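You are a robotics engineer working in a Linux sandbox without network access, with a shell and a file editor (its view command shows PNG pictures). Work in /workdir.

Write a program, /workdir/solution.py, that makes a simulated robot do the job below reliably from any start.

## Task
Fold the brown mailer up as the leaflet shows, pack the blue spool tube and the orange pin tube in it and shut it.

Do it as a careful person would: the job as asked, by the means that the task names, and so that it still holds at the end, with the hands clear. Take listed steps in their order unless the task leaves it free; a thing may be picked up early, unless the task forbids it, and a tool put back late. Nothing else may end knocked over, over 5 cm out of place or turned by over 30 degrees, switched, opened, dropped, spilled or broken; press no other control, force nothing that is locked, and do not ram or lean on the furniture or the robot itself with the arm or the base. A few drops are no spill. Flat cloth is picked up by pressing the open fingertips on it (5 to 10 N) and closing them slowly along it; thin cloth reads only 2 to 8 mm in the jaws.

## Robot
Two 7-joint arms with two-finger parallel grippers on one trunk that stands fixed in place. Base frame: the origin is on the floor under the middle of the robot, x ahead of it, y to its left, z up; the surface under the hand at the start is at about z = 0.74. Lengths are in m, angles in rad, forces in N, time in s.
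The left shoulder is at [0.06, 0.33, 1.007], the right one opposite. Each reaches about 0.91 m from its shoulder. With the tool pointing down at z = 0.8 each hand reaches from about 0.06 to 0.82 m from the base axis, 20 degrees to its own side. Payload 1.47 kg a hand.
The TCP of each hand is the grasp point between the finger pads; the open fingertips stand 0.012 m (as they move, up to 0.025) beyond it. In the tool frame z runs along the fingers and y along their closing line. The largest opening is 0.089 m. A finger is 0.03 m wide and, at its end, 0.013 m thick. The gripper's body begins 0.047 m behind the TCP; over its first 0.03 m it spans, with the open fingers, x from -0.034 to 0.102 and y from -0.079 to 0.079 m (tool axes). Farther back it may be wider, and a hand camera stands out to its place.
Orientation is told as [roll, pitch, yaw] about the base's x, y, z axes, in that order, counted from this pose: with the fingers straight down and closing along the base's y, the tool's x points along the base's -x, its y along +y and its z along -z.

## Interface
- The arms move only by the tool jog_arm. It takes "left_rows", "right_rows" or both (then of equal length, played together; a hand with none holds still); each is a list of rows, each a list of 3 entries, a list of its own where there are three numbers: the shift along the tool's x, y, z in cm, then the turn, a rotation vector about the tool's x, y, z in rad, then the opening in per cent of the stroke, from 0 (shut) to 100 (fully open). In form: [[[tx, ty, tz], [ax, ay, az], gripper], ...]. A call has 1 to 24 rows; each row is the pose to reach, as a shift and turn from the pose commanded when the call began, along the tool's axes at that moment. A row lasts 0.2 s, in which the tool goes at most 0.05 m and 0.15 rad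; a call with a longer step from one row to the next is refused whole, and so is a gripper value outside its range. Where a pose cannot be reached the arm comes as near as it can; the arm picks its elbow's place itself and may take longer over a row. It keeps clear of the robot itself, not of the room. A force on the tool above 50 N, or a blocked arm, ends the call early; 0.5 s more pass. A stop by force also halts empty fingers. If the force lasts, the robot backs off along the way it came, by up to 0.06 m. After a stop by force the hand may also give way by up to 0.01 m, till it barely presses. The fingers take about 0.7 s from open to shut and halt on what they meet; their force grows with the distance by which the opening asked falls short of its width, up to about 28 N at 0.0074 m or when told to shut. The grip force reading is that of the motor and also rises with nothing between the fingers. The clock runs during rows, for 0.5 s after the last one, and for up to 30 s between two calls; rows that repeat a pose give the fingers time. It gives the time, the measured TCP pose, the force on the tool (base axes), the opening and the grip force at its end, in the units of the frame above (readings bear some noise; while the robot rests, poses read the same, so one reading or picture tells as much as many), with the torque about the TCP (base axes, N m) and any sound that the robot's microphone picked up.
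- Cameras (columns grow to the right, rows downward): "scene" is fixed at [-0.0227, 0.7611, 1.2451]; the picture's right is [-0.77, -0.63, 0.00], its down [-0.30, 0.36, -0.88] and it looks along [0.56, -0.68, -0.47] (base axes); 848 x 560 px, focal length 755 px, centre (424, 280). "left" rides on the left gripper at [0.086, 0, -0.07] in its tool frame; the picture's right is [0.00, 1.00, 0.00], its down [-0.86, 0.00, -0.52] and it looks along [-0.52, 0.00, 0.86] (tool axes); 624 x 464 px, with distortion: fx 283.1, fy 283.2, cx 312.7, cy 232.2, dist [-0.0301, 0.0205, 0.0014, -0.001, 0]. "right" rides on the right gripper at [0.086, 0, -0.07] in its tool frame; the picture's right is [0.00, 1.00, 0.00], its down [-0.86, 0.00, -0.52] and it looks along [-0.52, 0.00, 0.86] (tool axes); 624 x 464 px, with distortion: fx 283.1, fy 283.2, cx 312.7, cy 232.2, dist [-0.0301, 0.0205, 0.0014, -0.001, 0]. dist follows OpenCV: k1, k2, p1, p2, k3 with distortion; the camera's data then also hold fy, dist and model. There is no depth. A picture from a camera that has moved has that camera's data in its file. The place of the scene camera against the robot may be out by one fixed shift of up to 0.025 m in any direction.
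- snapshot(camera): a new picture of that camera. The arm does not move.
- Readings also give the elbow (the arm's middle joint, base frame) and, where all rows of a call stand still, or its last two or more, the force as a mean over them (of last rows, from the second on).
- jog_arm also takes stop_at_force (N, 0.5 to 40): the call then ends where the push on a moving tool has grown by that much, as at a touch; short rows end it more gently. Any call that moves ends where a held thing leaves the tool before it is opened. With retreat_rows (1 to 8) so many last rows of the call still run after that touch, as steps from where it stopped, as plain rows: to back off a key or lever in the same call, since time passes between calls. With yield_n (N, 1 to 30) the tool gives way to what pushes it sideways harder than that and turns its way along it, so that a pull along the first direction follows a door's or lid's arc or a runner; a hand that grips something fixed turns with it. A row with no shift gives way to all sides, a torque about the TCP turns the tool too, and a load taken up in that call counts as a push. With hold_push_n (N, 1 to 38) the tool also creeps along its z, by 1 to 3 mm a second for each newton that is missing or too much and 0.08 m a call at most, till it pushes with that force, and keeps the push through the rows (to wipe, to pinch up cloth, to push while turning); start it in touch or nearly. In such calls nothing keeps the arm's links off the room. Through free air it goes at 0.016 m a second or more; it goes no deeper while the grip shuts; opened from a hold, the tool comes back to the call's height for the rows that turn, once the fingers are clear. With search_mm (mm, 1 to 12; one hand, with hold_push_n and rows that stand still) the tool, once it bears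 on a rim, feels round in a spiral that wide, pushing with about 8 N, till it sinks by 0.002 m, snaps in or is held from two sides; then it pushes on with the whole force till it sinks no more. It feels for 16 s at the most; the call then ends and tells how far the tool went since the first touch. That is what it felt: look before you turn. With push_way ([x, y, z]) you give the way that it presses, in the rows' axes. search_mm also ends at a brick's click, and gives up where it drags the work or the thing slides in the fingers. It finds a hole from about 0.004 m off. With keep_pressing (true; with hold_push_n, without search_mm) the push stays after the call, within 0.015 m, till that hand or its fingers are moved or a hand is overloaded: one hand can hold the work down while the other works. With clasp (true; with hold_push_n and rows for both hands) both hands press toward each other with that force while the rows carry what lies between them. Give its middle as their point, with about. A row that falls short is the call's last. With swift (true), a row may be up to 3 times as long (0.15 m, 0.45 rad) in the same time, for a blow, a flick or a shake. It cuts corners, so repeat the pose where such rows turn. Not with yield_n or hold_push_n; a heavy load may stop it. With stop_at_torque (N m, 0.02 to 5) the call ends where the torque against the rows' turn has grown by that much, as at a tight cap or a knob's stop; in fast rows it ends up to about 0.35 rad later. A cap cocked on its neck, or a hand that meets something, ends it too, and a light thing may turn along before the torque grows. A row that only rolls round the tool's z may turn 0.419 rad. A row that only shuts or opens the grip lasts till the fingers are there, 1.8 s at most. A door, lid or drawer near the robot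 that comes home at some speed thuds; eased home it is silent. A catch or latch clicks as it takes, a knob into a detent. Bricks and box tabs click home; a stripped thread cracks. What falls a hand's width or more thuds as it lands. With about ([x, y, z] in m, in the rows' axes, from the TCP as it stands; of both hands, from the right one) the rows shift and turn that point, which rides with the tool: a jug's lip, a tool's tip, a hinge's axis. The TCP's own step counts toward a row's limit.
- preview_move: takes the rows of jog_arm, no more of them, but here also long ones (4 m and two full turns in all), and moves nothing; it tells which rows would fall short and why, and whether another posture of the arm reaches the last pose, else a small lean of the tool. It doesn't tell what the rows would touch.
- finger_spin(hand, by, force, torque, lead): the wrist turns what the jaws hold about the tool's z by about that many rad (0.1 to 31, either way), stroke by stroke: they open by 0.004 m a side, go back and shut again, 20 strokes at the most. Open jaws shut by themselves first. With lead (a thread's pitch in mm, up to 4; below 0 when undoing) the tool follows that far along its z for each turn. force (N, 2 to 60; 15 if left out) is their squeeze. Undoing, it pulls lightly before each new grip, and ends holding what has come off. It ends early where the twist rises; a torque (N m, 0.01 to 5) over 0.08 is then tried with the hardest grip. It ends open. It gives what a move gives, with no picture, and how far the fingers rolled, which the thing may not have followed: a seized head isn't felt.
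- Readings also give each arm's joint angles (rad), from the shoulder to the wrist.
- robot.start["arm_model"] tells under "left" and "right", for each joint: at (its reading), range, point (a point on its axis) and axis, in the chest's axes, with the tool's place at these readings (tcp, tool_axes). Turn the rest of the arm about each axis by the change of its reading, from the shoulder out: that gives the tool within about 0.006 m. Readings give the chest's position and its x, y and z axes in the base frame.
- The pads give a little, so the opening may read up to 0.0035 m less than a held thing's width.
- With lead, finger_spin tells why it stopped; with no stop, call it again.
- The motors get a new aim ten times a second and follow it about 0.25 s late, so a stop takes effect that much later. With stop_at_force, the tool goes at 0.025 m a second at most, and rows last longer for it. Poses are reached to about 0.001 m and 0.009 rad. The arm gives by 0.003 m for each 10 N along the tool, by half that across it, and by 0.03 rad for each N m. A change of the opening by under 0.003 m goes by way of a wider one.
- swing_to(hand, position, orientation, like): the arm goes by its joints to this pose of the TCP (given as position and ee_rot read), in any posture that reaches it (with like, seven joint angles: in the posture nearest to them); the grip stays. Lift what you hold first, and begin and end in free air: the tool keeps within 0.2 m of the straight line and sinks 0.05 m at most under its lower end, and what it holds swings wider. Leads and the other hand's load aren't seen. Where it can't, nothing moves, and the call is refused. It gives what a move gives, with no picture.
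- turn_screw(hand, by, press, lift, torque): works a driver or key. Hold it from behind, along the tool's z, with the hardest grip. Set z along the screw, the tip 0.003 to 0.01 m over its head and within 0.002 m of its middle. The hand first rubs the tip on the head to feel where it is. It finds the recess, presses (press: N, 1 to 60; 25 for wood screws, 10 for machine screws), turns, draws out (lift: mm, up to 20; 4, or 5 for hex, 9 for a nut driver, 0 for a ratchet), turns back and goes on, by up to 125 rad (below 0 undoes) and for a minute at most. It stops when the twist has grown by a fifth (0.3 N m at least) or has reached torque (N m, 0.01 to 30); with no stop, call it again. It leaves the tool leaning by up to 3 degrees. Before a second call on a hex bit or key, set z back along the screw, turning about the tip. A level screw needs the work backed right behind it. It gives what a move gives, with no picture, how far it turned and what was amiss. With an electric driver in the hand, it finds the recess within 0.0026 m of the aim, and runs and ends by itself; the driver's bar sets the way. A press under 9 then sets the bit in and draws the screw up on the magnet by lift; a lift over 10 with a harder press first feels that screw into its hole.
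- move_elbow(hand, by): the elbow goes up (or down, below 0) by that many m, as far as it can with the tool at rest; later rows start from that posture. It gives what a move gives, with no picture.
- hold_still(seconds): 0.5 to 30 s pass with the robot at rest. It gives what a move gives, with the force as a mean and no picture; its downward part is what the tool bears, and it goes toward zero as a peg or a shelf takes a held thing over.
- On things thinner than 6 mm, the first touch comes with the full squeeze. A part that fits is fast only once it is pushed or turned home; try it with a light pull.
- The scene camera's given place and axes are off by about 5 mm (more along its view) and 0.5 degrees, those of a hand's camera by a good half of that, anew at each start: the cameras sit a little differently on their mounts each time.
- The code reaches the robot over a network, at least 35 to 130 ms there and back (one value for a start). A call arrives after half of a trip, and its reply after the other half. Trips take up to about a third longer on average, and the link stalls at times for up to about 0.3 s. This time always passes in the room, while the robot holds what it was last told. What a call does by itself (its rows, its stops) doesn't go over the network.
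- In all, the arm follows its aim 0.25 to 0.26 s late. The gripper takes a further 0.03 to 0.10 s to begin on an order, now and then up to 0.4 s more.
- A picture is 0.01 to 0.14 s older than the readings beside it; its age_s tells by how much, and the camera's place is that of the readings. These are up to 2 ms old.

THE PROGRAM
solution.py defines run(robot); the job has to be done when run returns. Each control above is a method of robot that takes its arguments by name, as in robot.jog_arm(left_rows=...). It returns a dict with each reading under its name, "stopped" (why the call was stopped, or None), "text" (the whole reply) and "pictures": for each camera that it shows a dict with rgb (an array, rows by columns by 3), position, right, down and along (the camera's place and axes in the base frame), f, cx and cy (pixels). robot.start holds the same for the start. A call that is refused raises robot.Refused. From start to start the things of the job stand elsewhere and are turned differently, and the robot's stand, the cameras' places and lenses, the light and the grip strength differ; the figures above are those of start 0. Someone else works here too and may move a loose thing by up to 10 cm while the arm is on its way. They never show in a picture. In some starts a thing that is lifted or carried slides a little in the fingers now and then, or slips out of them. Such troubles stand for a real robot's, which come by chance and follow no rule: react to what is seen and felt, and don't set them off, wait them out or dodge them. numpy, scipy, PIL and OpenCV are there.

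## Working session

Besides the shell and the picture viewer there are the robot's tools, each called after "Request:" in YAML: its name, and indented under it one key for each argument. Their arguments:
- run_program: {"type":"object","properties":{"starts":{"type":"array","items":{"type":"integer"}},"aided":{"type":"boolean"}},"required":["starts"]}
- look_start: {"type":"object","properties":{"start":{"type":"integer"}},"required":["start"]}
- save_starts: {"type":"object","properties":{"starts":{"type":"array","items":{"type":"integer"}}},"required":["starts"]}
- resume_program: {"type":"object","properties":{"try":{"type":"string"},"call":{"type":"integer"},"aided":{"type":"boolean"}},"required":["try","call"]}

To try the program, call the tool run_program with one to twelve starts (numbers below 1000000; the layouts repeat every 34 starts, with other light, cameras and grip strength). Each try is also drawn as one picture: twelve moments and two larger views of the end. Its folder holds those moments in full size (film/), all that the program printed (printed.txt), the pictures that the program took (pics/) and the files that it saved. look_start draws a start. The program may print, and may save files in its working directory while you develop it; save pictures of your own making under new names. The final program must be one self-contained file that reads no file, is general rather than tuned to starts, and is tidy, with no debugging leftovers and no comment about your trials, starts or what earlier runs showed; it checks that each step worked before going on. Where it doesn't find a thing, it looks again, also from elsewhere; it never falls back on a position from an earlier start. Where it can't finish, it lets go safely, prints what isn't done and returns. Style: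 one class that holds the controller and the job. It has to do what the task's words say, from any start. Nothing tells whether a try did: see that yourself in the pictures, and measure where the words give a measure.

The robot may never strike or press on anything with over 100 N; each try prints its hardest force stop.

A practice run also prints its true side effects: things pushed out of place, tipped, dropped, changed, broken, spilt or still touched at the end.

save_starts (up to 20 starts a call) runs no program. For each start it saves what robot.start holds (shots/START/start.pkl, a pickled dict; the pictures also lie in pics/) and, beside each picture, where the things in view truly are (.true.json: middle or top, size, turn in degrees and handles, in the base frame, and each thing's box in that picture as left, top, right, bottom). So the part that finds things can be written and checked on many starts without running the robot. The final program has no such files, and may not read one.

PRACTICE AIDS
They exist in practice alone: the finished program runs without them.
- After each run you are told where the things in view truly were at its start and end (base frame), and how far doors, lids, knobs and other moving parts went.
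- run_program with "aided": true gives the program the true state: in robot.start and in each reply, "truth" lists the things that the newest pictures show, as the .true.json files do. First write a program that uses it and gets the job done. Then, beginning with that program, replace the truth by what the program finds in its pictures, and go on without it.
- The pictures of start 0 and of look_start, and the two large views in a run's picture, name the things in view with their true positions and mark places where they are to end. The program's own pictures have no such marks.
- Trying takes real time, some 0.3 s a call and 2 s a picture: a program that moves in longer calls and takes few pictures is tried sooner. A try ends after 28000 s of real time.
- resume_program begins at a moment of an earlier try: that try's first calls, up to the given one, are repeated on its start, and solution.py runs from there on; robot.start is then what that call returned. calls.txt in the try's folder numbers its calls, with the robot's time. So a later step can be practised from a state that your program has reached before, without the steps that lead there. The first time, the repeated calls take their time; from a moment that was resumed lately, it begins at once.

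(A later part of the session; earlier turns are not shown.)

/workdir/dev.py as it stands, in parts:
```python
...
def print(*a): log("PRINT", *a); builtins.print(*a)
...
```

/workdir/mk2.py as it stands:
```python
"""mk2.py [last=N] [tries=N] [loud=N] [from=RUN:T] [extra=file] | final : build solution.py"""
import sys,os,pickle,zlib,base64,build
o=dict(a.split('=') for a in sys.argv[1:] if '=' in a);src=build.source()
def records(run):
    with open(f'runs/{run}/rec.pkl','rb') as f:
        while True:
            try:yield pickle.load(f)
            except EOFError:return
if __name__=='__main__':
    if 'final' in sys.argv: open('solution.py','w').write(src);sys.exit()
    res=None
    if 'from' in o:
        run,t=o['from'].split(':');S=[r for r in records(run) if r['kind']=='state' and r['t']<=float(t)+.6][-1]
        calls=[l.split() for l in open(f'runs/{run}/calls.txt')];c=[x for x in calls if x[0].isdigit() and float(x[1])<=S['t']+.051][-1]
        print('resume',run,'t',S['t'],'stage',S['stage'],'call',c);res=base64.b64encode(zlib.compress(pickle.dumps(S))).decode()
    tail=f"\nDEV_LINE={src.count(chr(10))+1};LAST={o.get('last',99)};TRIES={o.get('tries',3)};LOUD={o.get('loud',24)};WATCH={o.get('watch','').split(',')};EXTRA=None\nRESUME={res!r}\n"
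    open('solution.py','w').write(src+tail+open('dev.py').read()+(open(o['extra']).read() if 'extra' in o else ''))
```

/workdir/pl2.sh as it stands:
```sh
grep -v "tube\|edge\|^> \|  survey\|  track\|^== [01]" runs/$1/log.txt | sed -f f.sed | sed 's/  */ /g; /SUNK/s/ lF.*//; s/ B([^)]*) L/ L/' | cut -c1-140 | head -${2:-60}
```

Request:
run_program:
  starts: [0,34,68,22,56,90,14,48]
  aided: true

```text
start 0: the program ran to its end; ended at 614 s after 388 calls; force stops 6, the hardest at 54 N; side effects: none; picture: runs/075_start0/film.png
truly, at the start (base frame, m): brown mailer middle [0.44, 0.126, 0.742], turned -102.0 degrees; blue spool tube middle [0.382, 0.394, 0.753], turned 134.0 degrees; brown mailer inside top [0.444, 0.125, 0.743], turned -102.0 degrees; orange pin tube middle [0.481, -0.125, 0.753], turned 177.0 degrees; brown mailer left inner wall middle [0.478, 0.305, 0.742], turned to 0.1 degrees (shut 90.0, open 0.0); brown mailer left wall top middle [0.471, 0.273, 0.742], turned to -0.2 degrees (shut 90.0, open 0.0); brown mailer right inner wall middle [0.403, -0.053, 0.742], turned to 0.1 degrees (shut 90.0, open 0.0); brown mailer left outer wall middle [0.464, 0.241, 0.742], turned to -0.4 degrees (shut 90.0, open 0.0); brown mailer right wall top middle [0.409, -0.022, 0.742], turned to 0.1 degrees (shut 90.0, open 0.0); brown mailer right back ear middle [0.496, 0.004, 0.742], turned to 0.8 degrees (shut 90.0, open 0.0); brown mailer right outer wall middle [0.416, 0.01, 0.741], turned to 0.4 degrees (shut 90.0, open 0.0); brown mailer left front ear middle [0.384, 0.247, 0.742], turned to -0.0 degrees (shut 90.0, open 0.0); brown mailer left back ear middle [0.54, 0.215, 0.742], turned to -0.0 degrees (shut 90.0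, open 0.0); brown mailer right lid wing middle [0.577, -0.004, 0.742], turned to 0.5 degrees (shut 90.0, open 0.0); brown mailer right front ear middle [0.34, 0.037, 0.742], turned to 0.6 degrees (shut 90.0, open 0.0); brown mailer back wall middle [0.52, 0.109, 0.742], turned to -0.0 degrees (shut 90.0, open 0.0)
truly, at the end (base frame, m): brown mailer middle [0.594, 0.064, 0.741], turned -92.0 degrees; blue spool tube middle [0.432, 0.425, 0.753], turned 180.0 degrees; brown mailer inside top [0.598, 0.064, 0.743], turned -92.0 degrees; orange pin tube middle [0.659, -0.242, 0.753], turned -180.0 degrees; brown mailer right wall top middle [0.588, -0.087, 0.742], turned to 0.0 degrees (shut 90.0, open 0.0); brown mailer left wall top middle [0.599, 0.215, 0.742], turned to -0.0 degrees (shut 90.0, open 0.0); brown mailer right outer wall middle [0.59, -0.054, 0.742], turned to 0.0 degrees (shut 90.0, open 0.0); brown mailer right inner wall middle [0.587, -0.119, 0.742], turned to 0.1 degrees (shut 90.0, open 0.0); brown mailer left outer wall middle [0.598, 0.182, 0.742], turned to 0.0 degrees (shut 90.0, open 0.0); brown mailer left inner wall middle [0.601, 0.247, 0.742], turned to 0.1 degrees (shut 90.0, open 0.0); brown mailer right back ear middle [0.67, -0.046, 0.742], turned to 0.4 degrees (shut 90.0, open 0.0); brown mailer left front ear middle [0.518, 0.174, 0.742], turned to 0.2 degrees (shut 90.0, open 0.0); brown mailer right front ear middle [0.511, -0.04, 0.742], turned to 0.2 degrees (shut 90.0, open 0.0); brown mailer left back ear middle [0.677, 0.169, 0.742], turned to 0.2 degrees (shut 90.0, open 0.0); brown mailer right lid wing middle [0.751, -0.04, 0.745], turned to -1.5 degrees (shut 90.0, open 0.0); brown mailer back wall middle [0.675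, 0.061, 0.742], turned to 0.5 degrees (shut 90.0, open 0.0)
truly, parts that move: brown mailer left inner wall turns from 90 (shut) to 0 (open) degrees: 0.1 at the start, 0.1 to 0.3 on the way, 0.1 at the end; brown mailer left wall top turns from 90 (shut) to 0 (open) degrees: -0.2 at the start, -0.3 to 0.1 on the way, -0 at the end; brown mailer right inner wall turns from 90 (shut) to 0 (open) degrees: 0.1 at the start, 0 to 0.3 on the way, 0.1 at the end; brown mailer left outer wall turns from 90 (shut) to 0 (open) degrees: -0.4 at the start, -0.6 to 0.3 on the way, 0 at the end; brown mailer right wall top turns from 90 (shut) to 0 (open) degrees: 0.1 at the start, -0.1 to 0.1 on the way, 0 at the end; brown mailer right back ear turns from 90 (shut) to 0 (open) degrees: 0.8 at the start, 0.4 to 0.8 on the way, 0.4 at the end; brown mailer right outer wall turns from 90 (shut) to 0 (open) degrees: 0.4 at the start, -0.3 to 0.5 on the way, 0 at the end; brown mailer left front ear turns from 90 (shut) to 0 (open) degrees: -0 at the start, -0 to 0.2 on the way, 0.2 at the end
Stopped: the blank is caught under the leaflet. Not done: lay out the blank.

start 34: the program ran to its end; ended at 308 s after 201 calls; force stops 1, the hardest at 50 N; side effects: none; picture: runs/075_start34/film.png
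truly, at the start (base frame, m): brown mailer middle [0.441, 0.125, 0.742], turned -102.0 degrees; blue spool tube middle [0.382, 0.394, 0.753], turned 134.0 degrees; brown mailer inside top [0.445, 0.124, 0.743], turned -102.0 degrees; orange pin tube middle [0.481, -0.125, 0.753], turned 177.0 degrees; brown mailer right back ear middle [0.498, 0.003, 0.742], turned to 0.7 degrees (shut 90.0, open 0.0); brown mailer right wall top middle [0.411, -0.023, 0.742], turned to 0.1 degrees (shut 90.0, open 0.0); brown mailer right outer wall middle [0.418, 0.009, 0.742], turned to 0.3 degrees (shut 90.0, open 0.0); brown mailer right inner wall middle [0.405, -0.055, 0.742], turned to 0.1 degrees (shut 90.0, open 0.0); brown mailer right lid wing middle [0.579, -0.004, 0.742], turned to 0.5 degrees (shut 90.0, open 0.0); brown mailer right front ear middle [0.342, 0.035, 0.742], turned to 0.7 degrees (shut 90.0, open 0.0); brown mailer back wall middle [0.521, 0.108, 0.742], turned to -0.0 degrees (shut 90.0, open 0.0); brown mailer left inner wall middle [0.478, 0.304, 0.742], turned to 0.1 degrees (shut 90.0, open 0.0); brown mailer lid middle [0.598, 0.092, 0.742], turned to 0.7 degrees (shut 90.0, open 0.0); brown mailer front wall middle [0.362, 0.141, 0.742], turned to 0.1 degrees (shut 90.0, open 0.0); brown mailer left wall top middle [0.471, 0.272, 0.742], turned to -0.2 degrees (shut 90.0, open 0.0); leaflet middle [0.764, 0.031, 0.873], turned -94.0 degrees
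truly, at the end (base frame, m): brown mailer middle [0.381, 0.044, 0.741], turned -89.0 degrees; blue spool tube middle [0.432, 0.423, 0.753], turned 180.0 degrees; brown mailer inside top [0.385, 0.044, 0.743], turned -89.0 degrees; orange pin tube middle [0.659, -0.24, 0.753], turned -180.0 degrees; brown mailer right inner wall middle [0.383, -0.139, 0.742], turned to 0.2 degrees (shut 90.0, open 0.0); brown mailer left inner wall middle [0.378, 0.227, 0.742], turned to 0.1 degrees (shut 90.0, open 0.0); brown mailer right wall top middle [0.383, -0.107, 0.742], turned to 0.5 degrees (shut 90.0, open 0.0); brown mailer left wall top middle [0.378, 0.195, 0.742], turned to -0.1 degrees (shut 90.0, open 0.0); brown mailer right outer wall middle [0.382, -0.074, 0.742], turned to 0.0 degrees (shut 90.0, open 0.0); brown mailer left outer wall middle [0.379, 0.162, 0.742], turned to 0.1 degrees (shut 90.0, open 0.0); brown mailer right front ear middle [0.303, -0.064, 0.742], turned to 0.2 degrees (shut 90.0, open 0.0); brown mailer right back ear middle [0.462, -0.062, 0.742], turned to -0.0 degrees (shut 90.0, open 0.0); brown mailer left front ear middle [0.3, 0.15, 0.742], turned to 0.0 degrees (shut 90.0, open 0.0); brown mailer left back ear middle [0.459, 0.153, 0.742], turned to 0.0 degrees (shut 90.0, open 0.0); brown mailer right lid wing middle [0.542, -0.052, 0.747], turned to 0.9 degrees (shut 90.0, open 0.0); brown mailer left lid wing middle [0.54, 0.145, 0.746], turned to -0.8 degrees (shut 90.0, open 0.0)
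truly, parts that move: brown mailer right back ear turns from 90 (shut) to 0 (open) degrees: 0.7 at the start, -0.1 to 0.8 on the way, -0 at the end; brown mailer right wall top turns from 90 (shut) to 0 (open) degrees: 0.1 at the start, -0.1 to 0.5 on the way, 0.5 at the end; brown mailer right outer wall turns from 90 (shut) to 0 (open) degrees: 0.3 at the start, -0.6 to 0.6 on the way, 0 at the end; brown mailer right inner wall turns from 90 (shut) to 0 (open) degrees: 0.1 at the start, 0 to 0.3 on the way, 0.2 at the end; brown mailer right lid wing turns from 90 (shut) to 0 (open) degrees: 0.5 at the start, -4.3 to 4.1 on the way, 0.9 at the end; brown mailer right front ear turns from 90 (shut) to 0 (open) degrees: 0.7 at the start, 0.2 to 0.7 on the way, 0.2 at the end; brown mailer back wall turns from 90 (shut) to 0 (open) degrees: -0 at the start, -0.1 to 1.1 on the way, 0.1 at the end; brown mailer left inner wall turns from 90 (shut) to 0 (open) degrees: 0.1 at the start, -0 to 0.3 on the way, 0.1 at the end
The mailer is folded, packed and shut.

start 68: the program ran to its end; ended at 332 s after 220 calls; force stops 3, the hardest at 50 N; side effects: none; picture: runs/075_start68/film.png
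truly, at the start (base frame, m): brown mailer middle [0.441, 0.125, 0.742], turned -102.0 degrees; blue spool tube middle [0.382, 0.394, 0.753], turned 134.0 degrees; brown mailer inside top [0.445, 0.124, 0.743], turned -102.0 degrees; orange pin tube middle [0.481, -0.125, 0.753], turned 177.0 degrees; brown mailer right inner wall middle [0.404, -0.054, 0.742], turned to 0.1 degrees (shut 90.0, open 0.0); brown mailer right wall top middle [0.411, -0.023, 0.742], turned to 0.1 degrees (shut 90.0, open 0.0); brown mailer right back ear middle [0.497, 0.004, 0.742], turned to 0.7 degrees (shut 90.0, open 0.0); brown mailer right outer wall middle [0.417, 0.01, 0.742], turned to 0.3 degrees (shut 90.0, open 0.0); brown mailer right lid wing middle [0.579, -0.004, 0.742], turned to 0.4 degrees (shut 90.0, open 0.0); brown mailer right front ear middle [0.342, 0.036, 0.742], turned to 0.7 degrees (shut 90.0, open 0.0); brown mailer back wall middle [0.521, 0.109, 0.742], turned to -0.0 degrees (shut 90.0, open 0.0); brown mailer left inner wall middle [0.479, 0.304, 0.742], turned to 0.1 degrees (shut 90.0, open 0.0); brown mailer lid middle [0.599, 0.092, 0.742], turned to 0.7 degrees (shut 90.0, open 0.0); brown mailer left wall top middle [0.472, 0.273, 0.742], turned to -0.2 degrees (shut 90.0, open 0.0); brown mailer left outer wall middle [0.465, 0.241, 0.742], turned to -0.5 degrees (shut 90.0, open 0.0); brown mailer front wall middle [0.362, 0.142, 0.742], turned to 0.1 degrees (shut 90.0, open 0.0)
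truly, at the end (base frame, m): brown mailer middle [0.379, 0.04, 0.741], turned -90.0 degrees; blue spool tube middle [0.429, 0.425, 0.753], turned 180.0 degrees; brown mailer inside top [0.383, 0.04, 0.743], turned -90.0 degrees; orange pin tube middle [0.657, -0.24, 0.753], turned 179.0 degrees; brown mailer left inner wall middle [0.378, 0.222, 0.742], turned to 0.1 degrees (shut 90.0, open 0.0); brown mailer right inner wall middle [0.38, -0.143, 0.742], turned to 0.1 degrees (shut 90.0, open 0.0); brown mailer left wall top middle [0.378, 0.191, 0.742], turned to 0.1 degrees (shut 90.0, open 0.0); brown mailer right wall top middle [0.38, -0.111, 0.742], turned to 0.2 degrees (shut 90.0, open 0.0); brown mailer left outer wall middle [0.378, 0.158, 0.742], turned to 0.0 degrees (shut 90.0, open 0.0); brown mailer right outer wall middle [0.38, -0.078, 0.742], turned to 0.0 degrees (shut 90.0, open 0.0); brown mailer left back ear middle [0.458, 0.148, 0.742], turned to 0.0 degrees (shut 90.0, open 0.0); brown mailer left front ear middle [0.299, 0.147, 0.742], turned to 0.7 degrees (shut 90.0, open 0.0); brown mailer right back ear middle [0.459, -0.067, 0.742], turned to 0.1 degrees (shut 90.0, open 0.0); brown mailer right front ear middle [0.3, -0.068, 0.742], turned to 0.1 degrees (shut 90.0, open 0.0); brown mailer left lid wing middle [0.539, 0.139, 0.747], turned to -0.8 degrees (shut 90.0, open 0.0); brown mailer right lid wing middle [0.54, -0.058, 0.747], turned to -1.5 degrees (shut 90.0, open 0.0)
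truly, parts that move: brown mailer right inner wall turns from 90 (shut) to 0 (open) degrees: 0.1 at the start, 0 to 0.3 on the way, 0.1 at the end; brown mailer right wall top turns from 90 (shut) to 0 (open) degrees: 0.1 at the start, -0.1 to 0.2 on the way, 0.2 at the end; brown mailer right back ear turns from 90 (shut) to 0 (open) degrees: 0.7 at the start, -0.1 to 0.8 on the way, 0.1 at the end; brown mailer right outer wall turns from 90 (shut) to 0 (open) degrees: 0.3 at the start, -0.3 to 0.5 on the way, 0 at the end; brown mailer right lid wing turns from 90 (shut) to 0 (open) degrees: 0.4 at the start, -2.9 to 1.2 on the way, -1.5 at the end; brown mailer right front ear turns from 90 (shut) to 0 (open) degrees: 0.7 at the start, 0.1 to 0.7 on the way, 0.1 at the end; brown mailer back wall turns from 90 (shut) to 0 (open) degrees: -0 at the start, -0.1 to 1.3 on the way, 0.2 at the end; brown mailer left inner wall turns from 90 (shut) to 0 (open) degrees: 0.1 at the start, 0.1 to 0.3 on the way, 0.1 at the end
The mailer is folded, packed and shut.

start 22: the program ran to its end; ended at 688 s after 484 calls; force stops 14, the hardest at 50 N; side effects: none; picture: runs/075_start22/film.png
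truly, at the start (base frame, m): brown mailer middle [0.474, 0.183, 0.742], turned -119.0 degrees; blue spool tube middle [0.413, 0.409, 0.753], turned -59.0 degrees; brown mailer inside top [0.477, 0.181, 0.744], turned -119.0 degrees; orange pin tube middle [0.483, -0.335, 0.753], turned -20.0 degrees; brown mailer right back ear middle [0.491, 0.051, 0.742], turned to 0.9 degrees (shut 90.0, open 0.0); brown mailer right lid wing middle [0.566, 0.019, 0.742], turned to 0.6 degrees (shut 90.0, open 0.0); brown mailer right inner wall middle [0.385, 0.023, 0.742], turned to 0.1 degrees (shut 90.0, open 0.0); brown mailer right wall top middle [0.4, 0.051, 0.742], turned to 0.1 degrees (shut 90.0, open 0.0); brown mailer right outer wall middle [0.416, 0.08, 0.742], turned to 0.7 degrees (shut 90.0, open 0.0); brown mailer back wall middle [0.545, 0.144, 0.742], turned to -0.0 degrees (shut 90.0, open 0.0); brown mailer lid middle [0.614, 0.105, 0.743], turned to 0.2 degrees (shut 90.0, open 0.0); brown mailer right front ear middle [0.352, 0.128, 0.742], turned to 0.8 degrees (shut 90.0, open 0.0); brown mailer tuck flap middle [0.68, 0.069, 0.744], turned to 1.7 degrees (shut 90.0, open 0.0); brown mailer front wall middle [0.403, 0.222, 0.742], turned to -0.0 degrees (shut 90.0, open 0.0); leaflet middle [0.782, 0.045, 0.873], turned -101.0 degrees; brown mailer left front ear middle [0.456, 0.316, 0.743], turned to -0.0 degrees (shut 90.0, open 0.0)
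truly, at the end (base frame, m): brown mailer middle [0.437, 0.178, 0.742], turned -109.0 degrees; blue spool tube middle [0.478, 0.444, 0.753], turned 0.0 degrees; brown mailer inside top [0.44, 0.177, 0.743], turned -109.0 degrees; orange pin tube middle [0.482, -0.346, 0.753], turned 0.0 degrees; brown mailer left inner wall middle [0.496, 0.351, 0.742], turned to 0.2 degrees (shut 90.0, open 0.0); brown mailer right outer wall middle [0.398, 0.066, 0.742], turned to 0.1 degrees (shut 90.0, open 0.0); brown mailer left wall top middle [0.486, 0.32, 0.742], turned to -0.1 degrees (shut 90.0, open 0.0); brown mailer right wall top middle [0.387, 0.035, 0.742], turned to -0.1 degrees (shut 90.0, open 0.0); brown mailer left outer wall middle [0.475, 0.289, 0.742], turned to 0.0 degrees (shut 90.0, open 0.0); brown mailer right inner wall middle [0.377, 0.005, 0.742], turned to 0.2 degrees (shut 90.0, open 0.0); brown mailer right back ear middle [0.477, 0.05, 0.742], turned to 0.1 degrees (shut 90.0, open 0.0); brown mailer right front ear middle [0.326, 0.102, 0.742], turned to 0.2 degrees (shut 90.0, open 0.0); brown mailer left front ear middle [0.397, 0.305, 0.742], turned to 0.2 degrees (shut 90.0, open 0.0); brown mailer left back ear middle [0.547, 0.253, 0.742], turned to 0.5 degrees (shut 90.0, open 0.0); brown mailer back wall middle [0.513, 0.151, 0.742], turned to 0.4 degrees (shut 90.0, open 0.0); brown mailer front wall middle [0.36, 0.204, 0.742], turned to 0.2 degrees (shut 90.0, open 0.0)
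truly, parts that move: brown mailer right back ear turns from 90 (shut) to 0 (open) degrees: 0.9 at the start, -0.3 to 1.3 on the way, 0.1 at the end; brown mailer right lid wing turns from 90 (shut) to 0 (open) degrees: 0.6 at the start, -2.9 to 14.2 on the way, 0.3 at the end; brown mailer right inner wall turns from 90 (shut) to 0 (open) degrees: 0.1 at the start, -0.1 to 0.3 on the way, 0.2 at the end; brown mailer right wall top turns from 90 (shut) to 0 (open) degrees: 0.1 at the start, -0.2 to 0.8 on the way, -0.1 at the end; brown mailer right outer wall turns from 90 (shut) to 0 (open) degrees: 0.7 at the start, -0.4 to 0.9 on the way, 0.1 at the end; brown mailer back wall turns from 90 (shut) to 0 (open) degrees: -0 at the start, -0.3 to 0.8 on the way, 0.4 at the end; brown mailer lid turns from 90 (shut) to 0 (open) degrees: 0.2 at the start, -0.9 to 1.4 on the way, 0.5 at the end; brown mailer right front ear turns from 90 (shut) to 0 (open) degrees: 0.8 at the start, 0.2 to 0.9 on the way, 0.2 at the end
Stopped: the blank does not slide into place. Not done: lay out the blank.

start 56: the program ran to its end; ended at 551 s after 345 calls; force stops 3, the hardest at 50 N; side effects: none; picture: runs/075_start56/film.png
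truly, at the start (base frame, m): brown mailer middle [0.474, 0.183, 0.742], turned -119.0 degrees; blue spool tube middle [0.413, 0.409, 0.753], turned -59.0 degrees; brown mailer inside top [0.477, 0.181, 0.744], turned -119.0 degrees; orange pin tube middle [0.483, -0.335, 0.753], turned -20.0 degrees; brown mailer right inner wall middle [0.385, 0.024, 0.742], turned to 0.1 degrees (shut 90.0, open 0.0); brown mailer right back ear middle [0.491, 0.051, 0.742], turned to 0.9 degrees (shut 90.0, open 0.0); brown mailer left front ear middle [0.456, 0.316, 0.744], turned to -0.0 degrees (shut 90.0, open 0.0); brown mailer right wall top middle [0.4, 0.051, 0.742], turned to 0.1 degrees (shut 90.0, open 0.0); brown mailer right lid wing middle [0.566, 0.019, 0.742], turned to 0.6 degrees (shut 90.0, open 0.0); brown mailer left inner wall middle [0.562, 0.343, 0.743], turned to -0.0 degrees (shut 90.0, open 0.0); brown mailer left wall top middle [0.547, 0.315, 0.743], turned to -0.2 degrees (shut 90.0, open 0.0); brown mailer right outer wall middle [0.416, 0.08, 0.742], turned to 0.7 degrees (shut 90.0, open 0.0); brown mailer left outer wall middle [0.531, 0.287, 0.743], turned to -0.5 degrees (shut 90.0, open 0.0); brown mailer right front ear middle [0.352, 0.128, 0.742], turned to 0.8 degrees (shut 90.0, open 0.0); brown mailer front wall middle [0.403, 0.223, 0.742], turned to -0.0 degrees (shut 90.0, open 0.0); brown mailer back wall middle [0.545, 0.144, 0.742], turned to -0.0 degrees (shut 90.0, open 0.0)
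truly, at the end (base frame, m): brown mailer middle [0.605, 0.098, 0.741], turned -104.0 degrees; blue spool tube middle [0.479, 0.439, 0.753], turned 0.0 degrees; brown mailer inside top [0.609, 0.097, 0.743], turned -104.0 degrees; orange pin tube middle [0.479, -0.344, 0.753], turned 0.0 degrees; brown mailer right wall top middle [0.569, -0.048, 0.742], turned to 0.0 degrees (shut 90.0, open 0.0); brown mailer left wall top middle [0.64, 0.245, 0.742], turned to 0.0 degrees (shut 90.0, open 0.0); brown mailer right outer wall middle [0.577, -0.016, 0.742], turned to 0.0 degrees (shut 90.0, open 0.0); brown mailer left outer wall middle [0.633, 0.213, 0.742], turned to 0.0 degrees (shut 90.0, open 0.0); brown mailer right inner wall middle [0.561, -0.079, 0.742], turned to 0.2 degrees (shut 90.0, open 0.0); brown mailer left front ear middle [0.553, 0.222, 0.742], turned to 0.2 degrees (shut 90.0, open 0.0); brown mailer left inner wall middle [0.648, 0.276, 0.742], turned to 0.2 degrees (shut 90.0, open 0.0); brown mailer right back ear middle [0.657, -0.025, 0.742], turned to 0.3 degrees (shut 90.0, open 0.0); brown mailer right front ear middle [0.502, 0.013, 0.742], turned to 0.2 degrees (shut 90.0, open 0.0); brown mailer left back ear middle [0.707, 0.184, 0.742], turned to 0.2 degrees (shut 90.0, open 0.0); brown mailer right lid wing middle [0.737, -0.035, 0.747], turned to -1.1 degrees (shut 90.0, open 0.0); brown mailer front wall middle [0.526, 0.117, 0.742], turned to 0.6 degrees (shut 90.0, open 0.0)
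truly, parts that move: brown mailer right inner wall turns from 90 (shut) to 0 (open) degrees: 0.1 at the start, 0 to 0.3 on the way, 0.2 at the end; brown mailer right back ear turns from 90 (shut) to 0 (open) degrees: 0.9 at the start, 0.3 to 1.1 on the way, 0.3 at the end; brown mailer left front ear turns from 90 (shut) to 0 (open) degrees: -0 at the start, -0 to 0.3 on the way, 0.2 at the end; brown mailer right wall top turns from 90 (shut) to 0 (open) degrees: 0.1 at the start, -0.1 to 0.2 on the way, 0 at the end; brown mailer right lid wing turns from 90 (shut) to 0 (open) degrees: 0.6 at the start, -2.8 to 1.4 on the way, -1.1 at the end; brown mailer left inner wall turns from 90 (shut) to 0 (open) degrees: -0 at the start, -0 to 0.3 on the way, 0.2 at the end; brown mailer left wall top turns from 90 (shut) to 0 (open) degrees: -0.2 at the start, -0.3 to 0.1 on the way, 0 at the end; brown mailer right outer wall turns from 90 (shut) to 0 (open) degrees: 0.7 at the start, -0.4 to 0.9 on the way, 0 at the end
Stopped: the blank is caught under the leaflet. Not done: lay out the blank.

start 90: the program ran to its end; ended at 502 s after 333 calls; force stops 3, the hardest at 50 N; side effects: none; picture: runs/075_start90/film.png
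truly, at the start (base frame, m): brown mailer middle [0.474, 0.183, 0.742], turned -119.0 degrees; blue spool tube middle [0.413, 0.409, 0.753], turned -59.0 degrees; brown mailer inside top [0.477, 0.181, 0.744], turned -119.0 degrees; orange pin tube middle [0.483, -0.335, 0.753], turned -20.0 degrees; brown mailer right inner wall middle [0.385, 0.024, 0.742], turned to 0.1 degrees (shut 90.0, open 0.0); brown mailer right back ear middle [0.491, 0.051, 0.742], turned to 0.9 degrees (shut 90.0, open 0.0); brown mailer right wall top middle [0.4, 0.052, 0.741], turned to 0.1 degrees (shut 90.0, open 0.0); brown mailer right lid wing middle [0.566, 0.019, 0.742], turned to 0.6 degrees (shut 90.0, open 0.0); brown mailer left front ear middle [0.456, 0.316, 0.744], turned to -0.0 degrees (shut 90.0, open 0.0); brown mailer front wall middle [0.403, 0.223, 0.742], turned to -0.0 degrees (shut 90.0, open 0.0); brown mailer right outer wall middle [0.416, 0.08, 0.741], turned to 0.6 degrees (shut 90.0, open 0.0); brown mailer left outer wall middle [0.531, 0.287, 0.743], turned to -0.5 degrees (shut 90.0, open 0.0); brown mailer left wall top middle [0.547, 0.315, 0.743], turned to -0.2 degrees (shut 90.0, open 0.0); brown mailer right front ear middle [0.352, 0.128, 0.742], turned to 0.8 degrees (shut 90.0, open 0.0); brown mailer left inner wall middle [0.562, 0.343, 0.743], turned to -0.0 degrees (shut 90.0, open 0.0); brown mailer back wall middle [0.545, 0.144, 0.742], turned to -0.0 degrees (shut 90.0, open 0.0)
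truly, at the end (base frame, m): brown mailer middle [0.591, 0.115, 0.742], turned -106.0 degrees; blue spool tube middle [0.477, 0.445, 0.753], turned 0.0 degrees; brown mailer inside top [0.595, 0.114, 0.743], turned -106.0 degrees; orange pin tube middle [0.484, -0.345, 0.753], turned -1.0 degrees; brown mailer right wall top middle [0.55, -0.03, 0.742], turned to -0.1 degrees (shut 90.0, open 0.0); brown mailer left wall top middle [0.632, 0.26, 0.742], turned to -0.1 degrees (shut 90.0, open 0.0); brown mailer right outer wall middle [0.559, 0.001, 0.742], turned to 0.1 degrees (shut 90.0, open 0.0); brown mailer right back ear middle [0.638, -0.01, 0.742], turned to 0.3 degrees (shut 90.0, open 0.0); brown mailer left outer wall middle [0.623, 0.229, 0.742], turned to -0.1 degrees (shut 90.0, open 0.0); brown mailer left front ear middle [0.544, 0.24, 0.742], turned to 0.1 degrees (shut 90.0, open 0.0); brown mailer right inner wall middle [0.541, -0.061, 0.742], turned to 0.2 degrees (shut 90.0, open 0.0); brown mailer left inner wall middle [0.641, 0.291, 0.742], turned to 0.2 degrees (shut 90.0, open 0.0); brown mailer right front ear middle [0.485, 0.033, 0.742], turned to 0.2 degrees (shut 90.0, open 0.0); brown mailer right lid wing middle [0.719, -0.024, 0.743], turned to -1.1 degrees (shut 90.0, open 0.0); brown mailer left back ear middle [0.697, 0.197, 0.742], turned to 0.2 degrees (shut 90.0, open 0.0); brown mailer back wall middle [0.669, 0.093, 0.742], turned to 0.4 degrees (shut 90.0, open 0.0)
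truly, parts that move: brown mailer right inner wall turns from 90 (shut) to 0 (open) degrees: 0.1 at the start, -0 to 0.3 on the way, 0.2 at the end; brown mailer right back ear turns from 90 (shut) to 0 (open) degrees: 0.9 at the start, 0.3 to 1.1 on the way, 0.3 at the end; brown mailer right wall top turns from 90 (shut) to 0 (open) degrees: 0.1 at the start, -0.1 to 0.2 on the way, -0.1 at the end; brown mailer right lid wing turns from 90 (shut) to 0 (open) degrees: 0.6 at the start, -2.8 to 1 on the way, -1.1 at the end; brown mailer left front ear turns from 90 (shut) to 0 (open) degrees: -0 at the start, -0 to 0.2 on the way, 0.1 at the end; brown mailer front wall turns from 90 (shut) to 0 (open) degrees: -0 at the start, -0 to 0.5 on the way, 0.4 at the end; brown mailer right outer wall turns from 90 (shut) to 0 (open) degrees: 0.6 at the start, -0.3 to 0.9 on the way, 0.1 at the end; brown mailer left outer wall turns from 90 (shut) to 0 (open) degrees: -0.5 at the start, -0.6 to 0.2 on the way, -0.1 at the end
Stopped: the blank is caught under the leaflet. Not done: lay out the blank.

start 14: the program ran to its end; ended at 351 s after 286 calls; force stops 0; side effects: none; picture: runs/075_start14/film.png
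truly, at the start (base frame, m): brown mailer middle [0.492, -0.027, 0.742], turned -88.0 degrees; blue spool tube middle [0.482, 0.264, 0.753], turned 66.0 degrees; brown mailer inside top [0.496, -0.027, 0.744], turned -88.0 degrees; orange pin tube middle [0.416, -0.441, 0.753], turned 117.0 degrees; brown mailer left inner wall middle [0.485, 0.155, 0.742], turned to 0.1 degrees (shut 90.0, open 0.0); brown mailer left wall top middle [0.487, 0.123, 0.742], turned to 0.1 degrees (shut 90.0, open 0.0); brown mailer left front ear middle [0.409, 0.077, 0.742], turned to 1.2 degrees (shut 90.0, open 0.0); brown mailer left outer wall middle [0.488, 0.09, 0.742], turned to 0.8 degrees (shut 90.0, open 0.0); brown mailer left back ear middle [0.568, 0.083, 0.742], turned to 0.6 degrees (shut 90.0, open 0.0); brown mailer front wall middle [0.412, -0.031, 0.742], turned to -0.0 degrees (shut 90.0, open 0.0); brown mailer left lid wing middle [0.649, 0.077, 0.742], turned to 0.6 degrees (shut 90.0, open 0.0); brown mailer back wall middle [0.574, -0.024, 0.742], turned to -0.0 degrees (shut 90.0, open 0.0); brown mailer right front ear middle [0.417, -0.138, 0.743], turned to -0.0 degrees (shut 90.0, open 0.0); brown mailer right inner wall middle [0.5, -0.21, 0.744], turned to -0.0 degrees (shut 90.0, open 0.0); brown mailer right wall top middle [0.498, -0.178, 0.743], turned to -0.1 degrees (shut 90.0, open 0.0); brown mailer right outer wall middle [0.497, -0.145, 0.743], turned to -0.4 degrees (shut 90.0, open 0.0)
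truly, at the end (base frame, m): brown mailer middle [0.415, 0.041, 0.742], turned -90.0 degrees; blue spool tube middle [0.478, 0.425, 0.753], turned -180.0 degrees; brown mailer inside top [0.419, 0.041, 0.743], turned -90.0 degrees; orange pin tube middle [0.416, -0.441, 0.753], turned 117.0 degrees; brown mailer left inner wall middle [0.417, 0.224, 0.742], turned to 0.0 degrees (shut 90.0, open 0.0); brown mailer right inner wall middle [0.414, -0.142, 0.742], turned to 0.0 degrees (shut 90.0, open 0.0); brown mailer left wall top middle [0.416, 0.192, 0.742], turned to 0.9 degrees (shut 90.0, open 0.0); brown mailer right wall top middle [0.414, -0.11, 0.742], turned to 0.7 degrees (shut 90.0, open 0.0); brown mailer left outer wall middle [0.416, 0.159, 0.742], turned to -0.0 degrees (shut 90.0, open 0.0); brown mailer right outer wall middle [0.414, -0.077, 0.742], turned to 0.0 degrees (shut 90.0, open 0.0); brown mailer left back ear middle [0.496, 0.148, 0.742], turned to 0.3 degrees (shut 90.0, open 0.0); brown mailer left front ear middle [0.336, 0.149, 0.742], turned to 0.1 degrees (shut 90.0, open 0.0); brown mailer right front ear middle [0.335, -0.066, 0.742], turned to 0.1 degrees (shut 90.0, open 0.0); brown mailer right back ear middle [0.494, -0.067, 0.742], turned to 0.4 degrees (shut 90.0, open 0.0); brown mailer left lid wing middle [0.577, 0.138, 0.742], turned to 1.1 degrees (shut 90.0, open 0.0); brown mailer right lid wing middle [0.575, -0.059, 0.742], turned to 0.5 degrees (shut 90.0, open 0.0)
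truly, parts that move: brown mailer left inner wall turns from 90 (shut) to 0 (open) degrees: 0.1 at the start, 0 to 0.1 on the way, 0 at the end; brown mailer left wall top turns from 90 (shut) to 0 (open) degrees: 0.1 at the start, 0 to 0.9 on the way, 0.9 at the end; brown mailer left front ear turns from 90 (shut) to 0 (open) degrees: 1.2 at the start, 0.1 to 1.2 on the way, 0.1 at the end; brown mailer left outer wall turns from 90 (shut) to 0 (open) degrees: 0.8 at the start, -0.1 to 0.8 on the way, -0 at the end; brown mailer left back ear turns from 90 (shut) to 0 (open) degrees: 0.6 at the start, 0.3 to 0.8 on the way, 0.3 at the end; brown mailer front wall turns from 90 (shut) to 0 (open) degrees: -0 at the start, -0 to 0.1 on the way, 0.1 at the end; brown mailer left lid wing turns from 90 (shut) to 0 (open) degrees: 0.6 at the start, -0.4 to 7.4 on the way, 1.1 at the end; brown mailer back wall turns from 90 (shut) to 0 (open) degrees: -0 at the start, -0.2 to 0.1 on the way, 0 at the end
The mailer is folded, packed and shut.

start 48: the program ran to its end; ended at 355 s after 274 calls; force stops 0; side effects: none; picture: runs/075_start48/film.png
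truly, at the start (base frame, m): brown mailer middle [0.492, -0.027, 0.742], turned -88.0 degrees; blue spool tube middle [0.482, 0.264, 0.753], turned 66.0 degrees; brown mailer inside top [0.496, -0.027, 0.744], turned -88.0 degrees; orange pin tube middle [0.416, -0.441, 0.753], turned 117.0 degrees; brown mailer right inner wall middle [0.5, -0.21, 0.744], turned to -0.0 degrees (shut 90.0, open 0.0); brown mailer right wall top middle [0.498, -0.178, 0.743], turned to -0.1 degrees (shut 90.0, open 0.0); brown mailer right outer wall middle [0.497, -0.145, 0.743], turned to -0.4 degrees (shut 90.0, open 0.0); brown mailer left wall top middle [0.487, 0.123, 0.742], turned to 0.1 degrees (shut 90.0, open 0.0); brown mailer left inner wall middle [0.485, 0.155, 0.742], turned to 0.1 degrees (shut 90.0, open 0.0); brown mailer left outer wall middle [0.488, 0.09, 0.742], turned to 0.8 degrees (shut 90.0, open 0.0); brown mailer left front ear middle [0.409, 0.077, 0.742], turned to 1.2 degrees (shut 90.0, open 0.0); brown mailer right front ear middle [0.417, -0.138, 0.743], turned to -0.0 degrees (shut 90.0, open 0.0); brown mailer right back ear middle [0.576, -0.132, 0.743], turned to -0.0 degrees (shut 90.0, open 0.0); brown mailer left back ear middle [0.568, 0.083, 0.742], turned to 0.6 degrees (shut 90.0, open 0.0); brown mailer front wall middle [0.412, -0.031, 0.742], turned to -0.0 degrees (shut 90.0, open 0.0); brown mailer right lid wing middle [0.657, -0.12, 0.743], turned to -0.0 degrees (shut 90.0, open 0.0)
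truly, at the end (base frame, m): brown mailer middle [0.416, 0.04, 0.742], turned -90.0 degrees; blue spool tube middle [0.485, 0.424, 0.753], turned 180.0 degrees; brown mailer inside top [0.42, 0.04, 0.743], turned -90.0 degrees; orange pin tube middle [0.416, -0.441, 0.753], turned 117.0 degrees; brown mailer left inner wall middle [0.417, 0.223, 0.742], turned to 0.0 degrees (shut 90.0, open 0.0); brown mailer right inner wall middle [0.415, -0.142, 0.742], turned to 0.0 degrees (shut 90.0, open 0.0); brown mailer left wall top middle [0.417, 0.191, 0.742], turned to 0.4 degrees (shut 90.0, open 0.0); brown mailer right wall top middle [0.415, -0.11, 0.742], turned to 0.8 degrees (shut 90.0, open 0.0); brown mailer left outer wall middle [0.416, 0.158, 0.741], turned to -0.0 degrees (shut 90.0, open 0.0); brown mailer right outer wall middle [0.415, -0.078, 0.741], turned to -0.0 degrees (shut 90.0, open 0.0); brown mailer left back ear middle [0.496, 0.147, 0.742], turned to 0.2 degrees (shut 90.0, open 0.0); brown mailer left front ear middle [0.337, 0.148, 0.742], turned to 0.1 degrees (shut 90.0, open 0.0); brown mailer right front ear middle [0.336, -0.067, 0.742], turned to 0.1 degrees (shut 90.0, open 0.0); brown mailer right back ear middle [0.495, -0.067, 0.742], turned to 0.4 degrees (shut 90.0, open 0.0); brown mailer left lid wing middle [0.577, 0.138, 0.742], turned to 0.2 degrees (shut 90.0, open 0.0); brown mailer right lid wing middle [0.576, -0.059, 0.742], turned to 0.7 degrees (shut 90.0, open 0.0)
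truly, parts that move: brown mailer right inner wall turns from 90 (shut) to 0 (open) degrees: -0 at the start, -0 to -0 on the way, 0 at the end; brown mailer right wall top turns from 90 (shut) to 0 (open) degrees: -0.1 at the start, -0.1 to 0.8 on the way, 0.8 at the end; brown mailer right outer wall turns from 90 (shut) to 0 (open) degrees: -0.4 at the start, -0.4 to 0.3 on the way, -0 at the end; brown mailer left wall top turns from 90 (shut) to 0 (open) degrees: 0.1 at the start, 0 to 0.4 on the way, 0.4 at the end; brown mailer left inner wall turns from 90 (shut) to 0 (open) degrees: 0.1 at the start, 0 to 0.1 on the way, 0 at the end; brown mailer left outer wall turns from 90 (shut) to 0 (open) degrees: 0.8 at the start, -0.2 to 0.8 on the way, -0 at the end; brown mailer left front ear turns from 90 (shut) to 0 (open) degrees: 1.2 at the start, 0.1 to 1.2 on the way, 0.1 at the end; brown mailer right front ear turns from 90 (shut) to 0 (open) degrees: -0 at the start, -0 to 0.1 on the way, 0.1 at the end
The mailer is folded, packed and shut.
```

```bash
cd /workdir; for s in 0 34 68 56; do echo "-- $s"; sh pl2.sh 075_start$s 26 | cut -c1-125; done
```

```text
-- 0
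t21 SUNK 43 B(-125 456 -12)
 36 pick:1175 lF(0 -1 0) g18.2 rF(0 0 -0) g88.8 row 4 (left hand): LEFT
 37 pick:1175 lF(0 -0 -1) g18.2 rF(-0 0 1) g88.8 row 1 (left hand): LEFT
t108 SUNK 46 B(-99 462 -5)
t130 SUNK 46 B(-99 462 -5)
t154 seat 10.5 L(-31 777 -5) fl 51 52 lF(0 -1 8) T0.1 (124 203) z0.2 a-27 rF(4 -9 22) T0.0 (112 200) z4.0 a-26
t184 SUNK 45 B(-92 475 -5)
 205 press_toward:1061 lF(-1 -0 3) g0.2 rF(1 -0 2) g0.0 row 1 (left hand): 50 N 
t207 seat 9.5 L(-30 792 -4) fl 52 50 lF(3 -3 18) T0.4 (124 203) z0.5 a-29 rF(1 0 8) T0.3 (119 205) z1.5 a-28
 210 press_toward:1061 lF(1 1 2) g0.2 rF(1 -2 4) g0.0 row 2 (right hand): 50 N 
t211 seat 10.0 L(-31 792 -5) fl 53 50 lF(1 1 11) T0.2 (120 197) z3.4 a-29 rF(4 -3 13) T0.0 (120 206) z0.2 a-27
t244 SUNK 45 B(-98 487 -6)
t266 SUNK 45 B(-98 487 -6)
 287 press_toward:1061 lF(-1 1 2) g0.2 rF(0 -0 2) g0.0 row 1 (left hand): 50 N 
t288 seat 9.5 L(-29 803 -6) fl 52 52 lF(-1 -1 8) T0.1 (121 203) z1.3 a-30 rF(0 -0 8) T0.1 (122 203) z1.7 a-27
 293 press_toward:1061 lF(-0 1 2) g0.2 rF(1 -0 2) g0.0 row 2 (left hand): 50 N 
t295 seat 12.0 L(-31 802 -6) fl 54 54 lF(3 -11 29) T0.3 (115 195) z3.4 a-22 rF(1 1 10) T0.1 (116 196) z3.4 a-20
t326 SUNK 32 B(-94 501 -6)
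t348 SUNK 30 B(-94 501 -6)
t371 seat 9.5 L(-29 831 -6) fl 54 54 lF(2 -5 13) T0.1 (119 200) z3.7 a-29 rF(4 -1 9) T0.2 (124 201) z2.4 a-28
t401 SUNK 38 B(-95 530 -6)
t424 SUNK 38 B(-95 530 -6)
t449 seat 9.5 L(-24 851 -6) fl 54 54 lF(2 -2 10) T0.2 (126 201) z1.7 a-30 rF(2 -5 11) T0.1 (118 199) z3.7 a-27
t479 SUNK 37 B(-85 549 -5)
t502 seat 9.5 L(-27 873 -6) fl 54 54 lF(0 -5 8) T0.1 (117 201) z3.8 a-29 rF(2 -1 8) T0.1 (126 202) z2.1 a-28
t533 SUNK 39 B(-91 572 -6)
-- 34
t20 SUNK 43 B(-123 456 -12)
t80 SUNK 48 B(-99 462 -5)
t103 SUNK 46 B(-99 462 -5)
t133 18.0 L(-34 766 -4) fl 37 37 lF(2 4 20) T0.6 (107 210) z-0.1 a-10 rF(3 7 21) T0.5 (110 209) z0.2 a-10
t138 21.7 L(-34 762 -5) fl 29 29 lF(1 8 21) T1.4 (112 208) z0.2 a-6 rF(2 5 23) T1.1 (110 208) z-0.0 a-6 tuck=4
 141 press_toward:1061 lF(-0 1 1) g0.0 rF(-0 -0 1) g0.0 row 3 (right hand): 50 N 
t143 seat 18.4 L(-31 774 -5) fl 54 54 lF(2 -5 14) T0.2 (119 181) z3.1 a-7 rF(3 -5 16) T0.0 (102 183) z3.2 a-7 tuck=22
t173 SUNK 41 B(-91 474 -5)
t195 SUNK 41 B(-91 474 -5)
 219 press_toward:1061 lF(-2 -0 2) g0.0 rF(4 -3 4) g0.0 row 2 (left hand): the arm was blocked (hand on something outside)
t222 seat 10.5 L(-33 809 -3) fl 50 50 lF(24 -5 12) T0.1 (140 194) z0.2 a-26 rF(27 -10 16) T0.2 (142 193) z0.3 a-25 lid=5
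 224 press_toward:1061 lF(-2 -0 1) g0.0 rF(3 -3 3) g0.0 row 3 (left hand): the arm was blocked (hand on something outside)
t226 seat 10.0 L(-32 810 -3) fl 50 50 lF(22 -6 13) T0.1 (139 194) z0.4 a-28 rF(24 -6 14) T0.2 (142 192) z0.3 a-27 lid=5 lw=-4
 229 press_toward:1061 lF(-3 -1 3) g0.0 rF(3 -3 3) g0.0 row 2 (left hand): the arm was blocked (hand on something outside)
t231 seat 10.5 L(-56 806 -7) fl 54 54 lF(1 -5 16) T0.2 (86 186) z4.0 a-27 rF(0 -3 9) T0.1 (144 196) z0.4 a-26
t262 SUNK -17 B(-126 509 -7)
PRINT The mailer is folded, packed and shut.
== end t=308 real=574
-- 68
t21 SUNK 42 B(-123 457 -12)
t85 SUNK 45 B(-98 462 -5)
t107 SUNK 45 B(-98 462 -5)
 128 press_toward:1061 lF(-1 -0 2) g0.0 rF(0 -1 3) g0.0 row 2 (right hand): 50 N 
t130 seat 8.5 L(-31 780 -5) fl 52 52 lF(2 -1 10) T0.1 (126 202) z0.4 a-29 rF(2 -1 10) T0.1 (125 203) z0.3 a-28
t135 seat 10.0 L(-30 781 -5) fl 49 51 lF(0 -1 9) T0.0 (124 204) z0.0 a-29 rF(4 -9 24) T0.0 (114 201) z4.1 a-28
t165 SUNK 46 B(-92 478 -4)
 187 press_toward:1061 lF(-4 -3 12) g0.0 rF(-1 1 2) g0.0 row 1 (right hand): 50 N 
t188 seat 10.2 L(-29 796 -4) fl 50 52 lF(1 -3 12) T0.1 (123 204) z0.3 a-28 rF(-0 2 9) T0.2 (116 201) z3.7 a-27
t219 SUNK 46 B(-85 491 -3)
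t248 18.0 L(-30 799 -3) fl 36 36 lF(5 8 21) T0.4 (108 210) z-0.0 a-10 rF(2 8 18) T0.6 (110 210) z0.0 a-9
 255 press_toward:1061 lF(-2 1 6) g0.0 rF(2 -1 7) g0.0 row 3 (left hand): 50 N 
t257 seat 16.0 L(-26 808 -2) fl 53 53 lF(1 -5 15) T0.3 (114 189) z3.6 a-8 rF(7 -9 38) T0.5 (104 182) z4.0 a-7
t287 SUNK -100 B(-76 504 -2)
PRINT The mailer is folded, packed and shut.
== end t=331 real=702
-- 56
t20 SUNK 40 B(-181 484 -29)
t83 SUNK 45 B(-121 483 -13)
t105 SUNK 45 B(-120 483 -13)
t129 seat 9.5 L(-46 796 -13) fl 52 51 lF(0 0 5) T0.2 (117 201) z3.8 a-30 rF(3 -3 10) T0.1 (126 203) z0.3 a-26
t159 SUNK 47 B(-121 500 -13)
t184 seat 10.5 L(-44 814 -14) fl 52 52 lF(-0 -0 1) T0.0 (119 199) z5.9 a-29 rF(-1 -1 2) T0.1 (125 203) z3.4 a-25
t215 SUNK 46 B(-121 519 -14)
 240 press_toward:1061 lF(1 -2 3) g0.0 rF(0 -1 6) g0.0 row 1 (right hand): 50 N 
t241 seat 11.2 L(-38 829 -13) fl 48 52 lF(0 -2 12) T0.1 (121 206) z0.3 a-25 rF(-0 1 9) T0.2 (112 196) z4.1 a-21
t272 SUNK 47 B(-105 526 -12)
t295 seat 9.5 L(-34 838 -12) fl 52 52 lF(1 1 5) T0.1 (124 202) z1.2 a-30 rF(1 -1 7) T0.1 (121 203) z1.5 a-27
 301 press_toward:1061 lF(-1 0 3) g0.0 rF(1 0 1) g0.0 row 2 (left hand): 50 N 
t303 seat 13.0 L(-36 837 -13) fl 52 46 lF(0 -1 7) T0.2 (110 191) z4.1 a-19 rF(4 -5 13) T0.2 (118 207) z0.2 a-16
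t333 SUNK 49 B(-112 539 -13)
t357 seat 10.5 L(-34 849 -13) fl 53 53 lF(1 -9 18) T0.0 (115 200) z3.8 a-28 rF(2 0 5) T0.2 (120 199) z3.8 a-24
t388 SUNK 45 B(-110 554 -13)
t409 SUNK 44 B(-110 553 -13)
 431 press_toward:1061 lF(-2 1 3) g0.0 rF(-0 0 3) g0.0 row 2 (left hand): 50 N 
t433 seat 10.5 L(-30 868 -13) fl 53 53 lF(1 2 9) T0.2 (116 198) z3.4 a-28 rF(4 -8 26) T0.1 (121 197) z3.3 a-24
t462 SUNK 10 B(-105 576 -13)
t483 SUNK 11 B(-105 576 -13)
t522 SUNK 18 B(-98 605 -14)
t543 SUNK 18 B(-98 605 -14)
PRINT Stopped: the blank is caught under the leaflet. Not done: lay out the blank.
== end t=551 real=1059
```

```bash
cd /workdir; ls runs/075_start34/film runs/075_start34/pics | tr '\n' ' ' | sed 's/[0-9]*_[a-z]*.json //g' | cut -c1-1500; python3 - <<'E'
from mk2 import records
for run in ('075_start34','075_start68'):
    print([(round(r['t']),r['camera'][0]) for r in records(run) if r['kind']=='view' and r['t']>100])
E
```

```text
runs/075_start34/film: 00_0s.png 01_20s.png 02_52s.png 03_76s.png 04_103s.png 05_116s.png 06_151s.png 07_173s.png 08_214s.png 09_245s.png 10_300s.png 11_308s.png  runs/075_start34/pics: 000_left.png 000_right.png 000_scene.png 004_left.png 005_right.png 006_scene.png 010_left.png 011_right.png 013_scene.png 017_left.png 019_left.png 031_left.png 035_right.png 037_right.png 049_right.png 053_left.png 054_right.png 055_scene.png 059_left.png 060_right.png 062_scene.png 066_left.png 067_right.png 068_scene.png 072_left.png 073_right.png 075_scene.png 078_left.png 079_right.png 081_scene.png 105_scene.png 106_left.png 111_scene.png 112_left.png 116_scene.png 117_left.png 127_left.png 128_right.png 129_scene.png 133_left.png 134_right.png 135_scene.png 139_left.png 140_right.png 141_scene.png 145_left.png 146_right.png 147_scene.png 150_left.png 151_right.png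 152_scene.png 169_scene.png 170_left.png 173_scene.png 174_left.png 178_scene.png 179_left.png 188_left.png 189_right.png 190_scene.png 193_left.png 194_right.png 195_scene.png 202_left.png 203_right.png 204_scene.png 211_left.png 212_right.png 213_scene.png 220_left.png 221_right.png 222_scene.png 225_left.png 226_right.png 227_scene.png 
[(103, 'l'), (103, 'r'), (103, 's'), (109, 'l'), (109, 'r'), (109, 's'), (161, 'l'), (161, 'r'), (161, 's'), (173, 'l'), (173, 'r'), (173, 's'), (183, 'l'), (183, 'r'), (183, 's'), (195, 'l'), (195, 'r'), (195, 's'), (201, 'l'), (201, 'r'), (201, 's'), (250, 'l'), (250, 'r'), (250, 's'), (262, 'l'), (262, 'r'), (262, 's'), (274, 'l'), (274, 'r'), (274, 's'), (287, 'l'), (287, 'r'), (287, 's'), (300, 'l'), (300, 'r'), (300, 's'), (308, 'l'), (308, 'r'), (308, 's')]
[(107, 'l'), (107, 'r'), (107, 's'), (113, 'l'), (113, 'r'), (113, 's'), (154, 'l'), (154, 'r'), (154, 's'), (165, 'l'), (165, 'r'), (165, 's'), (170, 'l'), (170, 'r'), (170, 's'), (208, 'l'), (208, 'r'), (208, 's'), (219, 'l'), (219, 'r'), (219, 's'), (225, 'l'), (225, 'r'), (225, 's'), (276, 'l'), (276, 'r'), (276, 's'), (287, 'l'), (287, 'r'), (287, 's'), (302, 'l'), (302, 'r'), (302, 's'), (313, 'l'), (313, 'r'), (313, 's'), (323, 'l'), (323, 'r'), (323, 's'), (331, 'l'), (331, 'r'), (331, 's')]
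```

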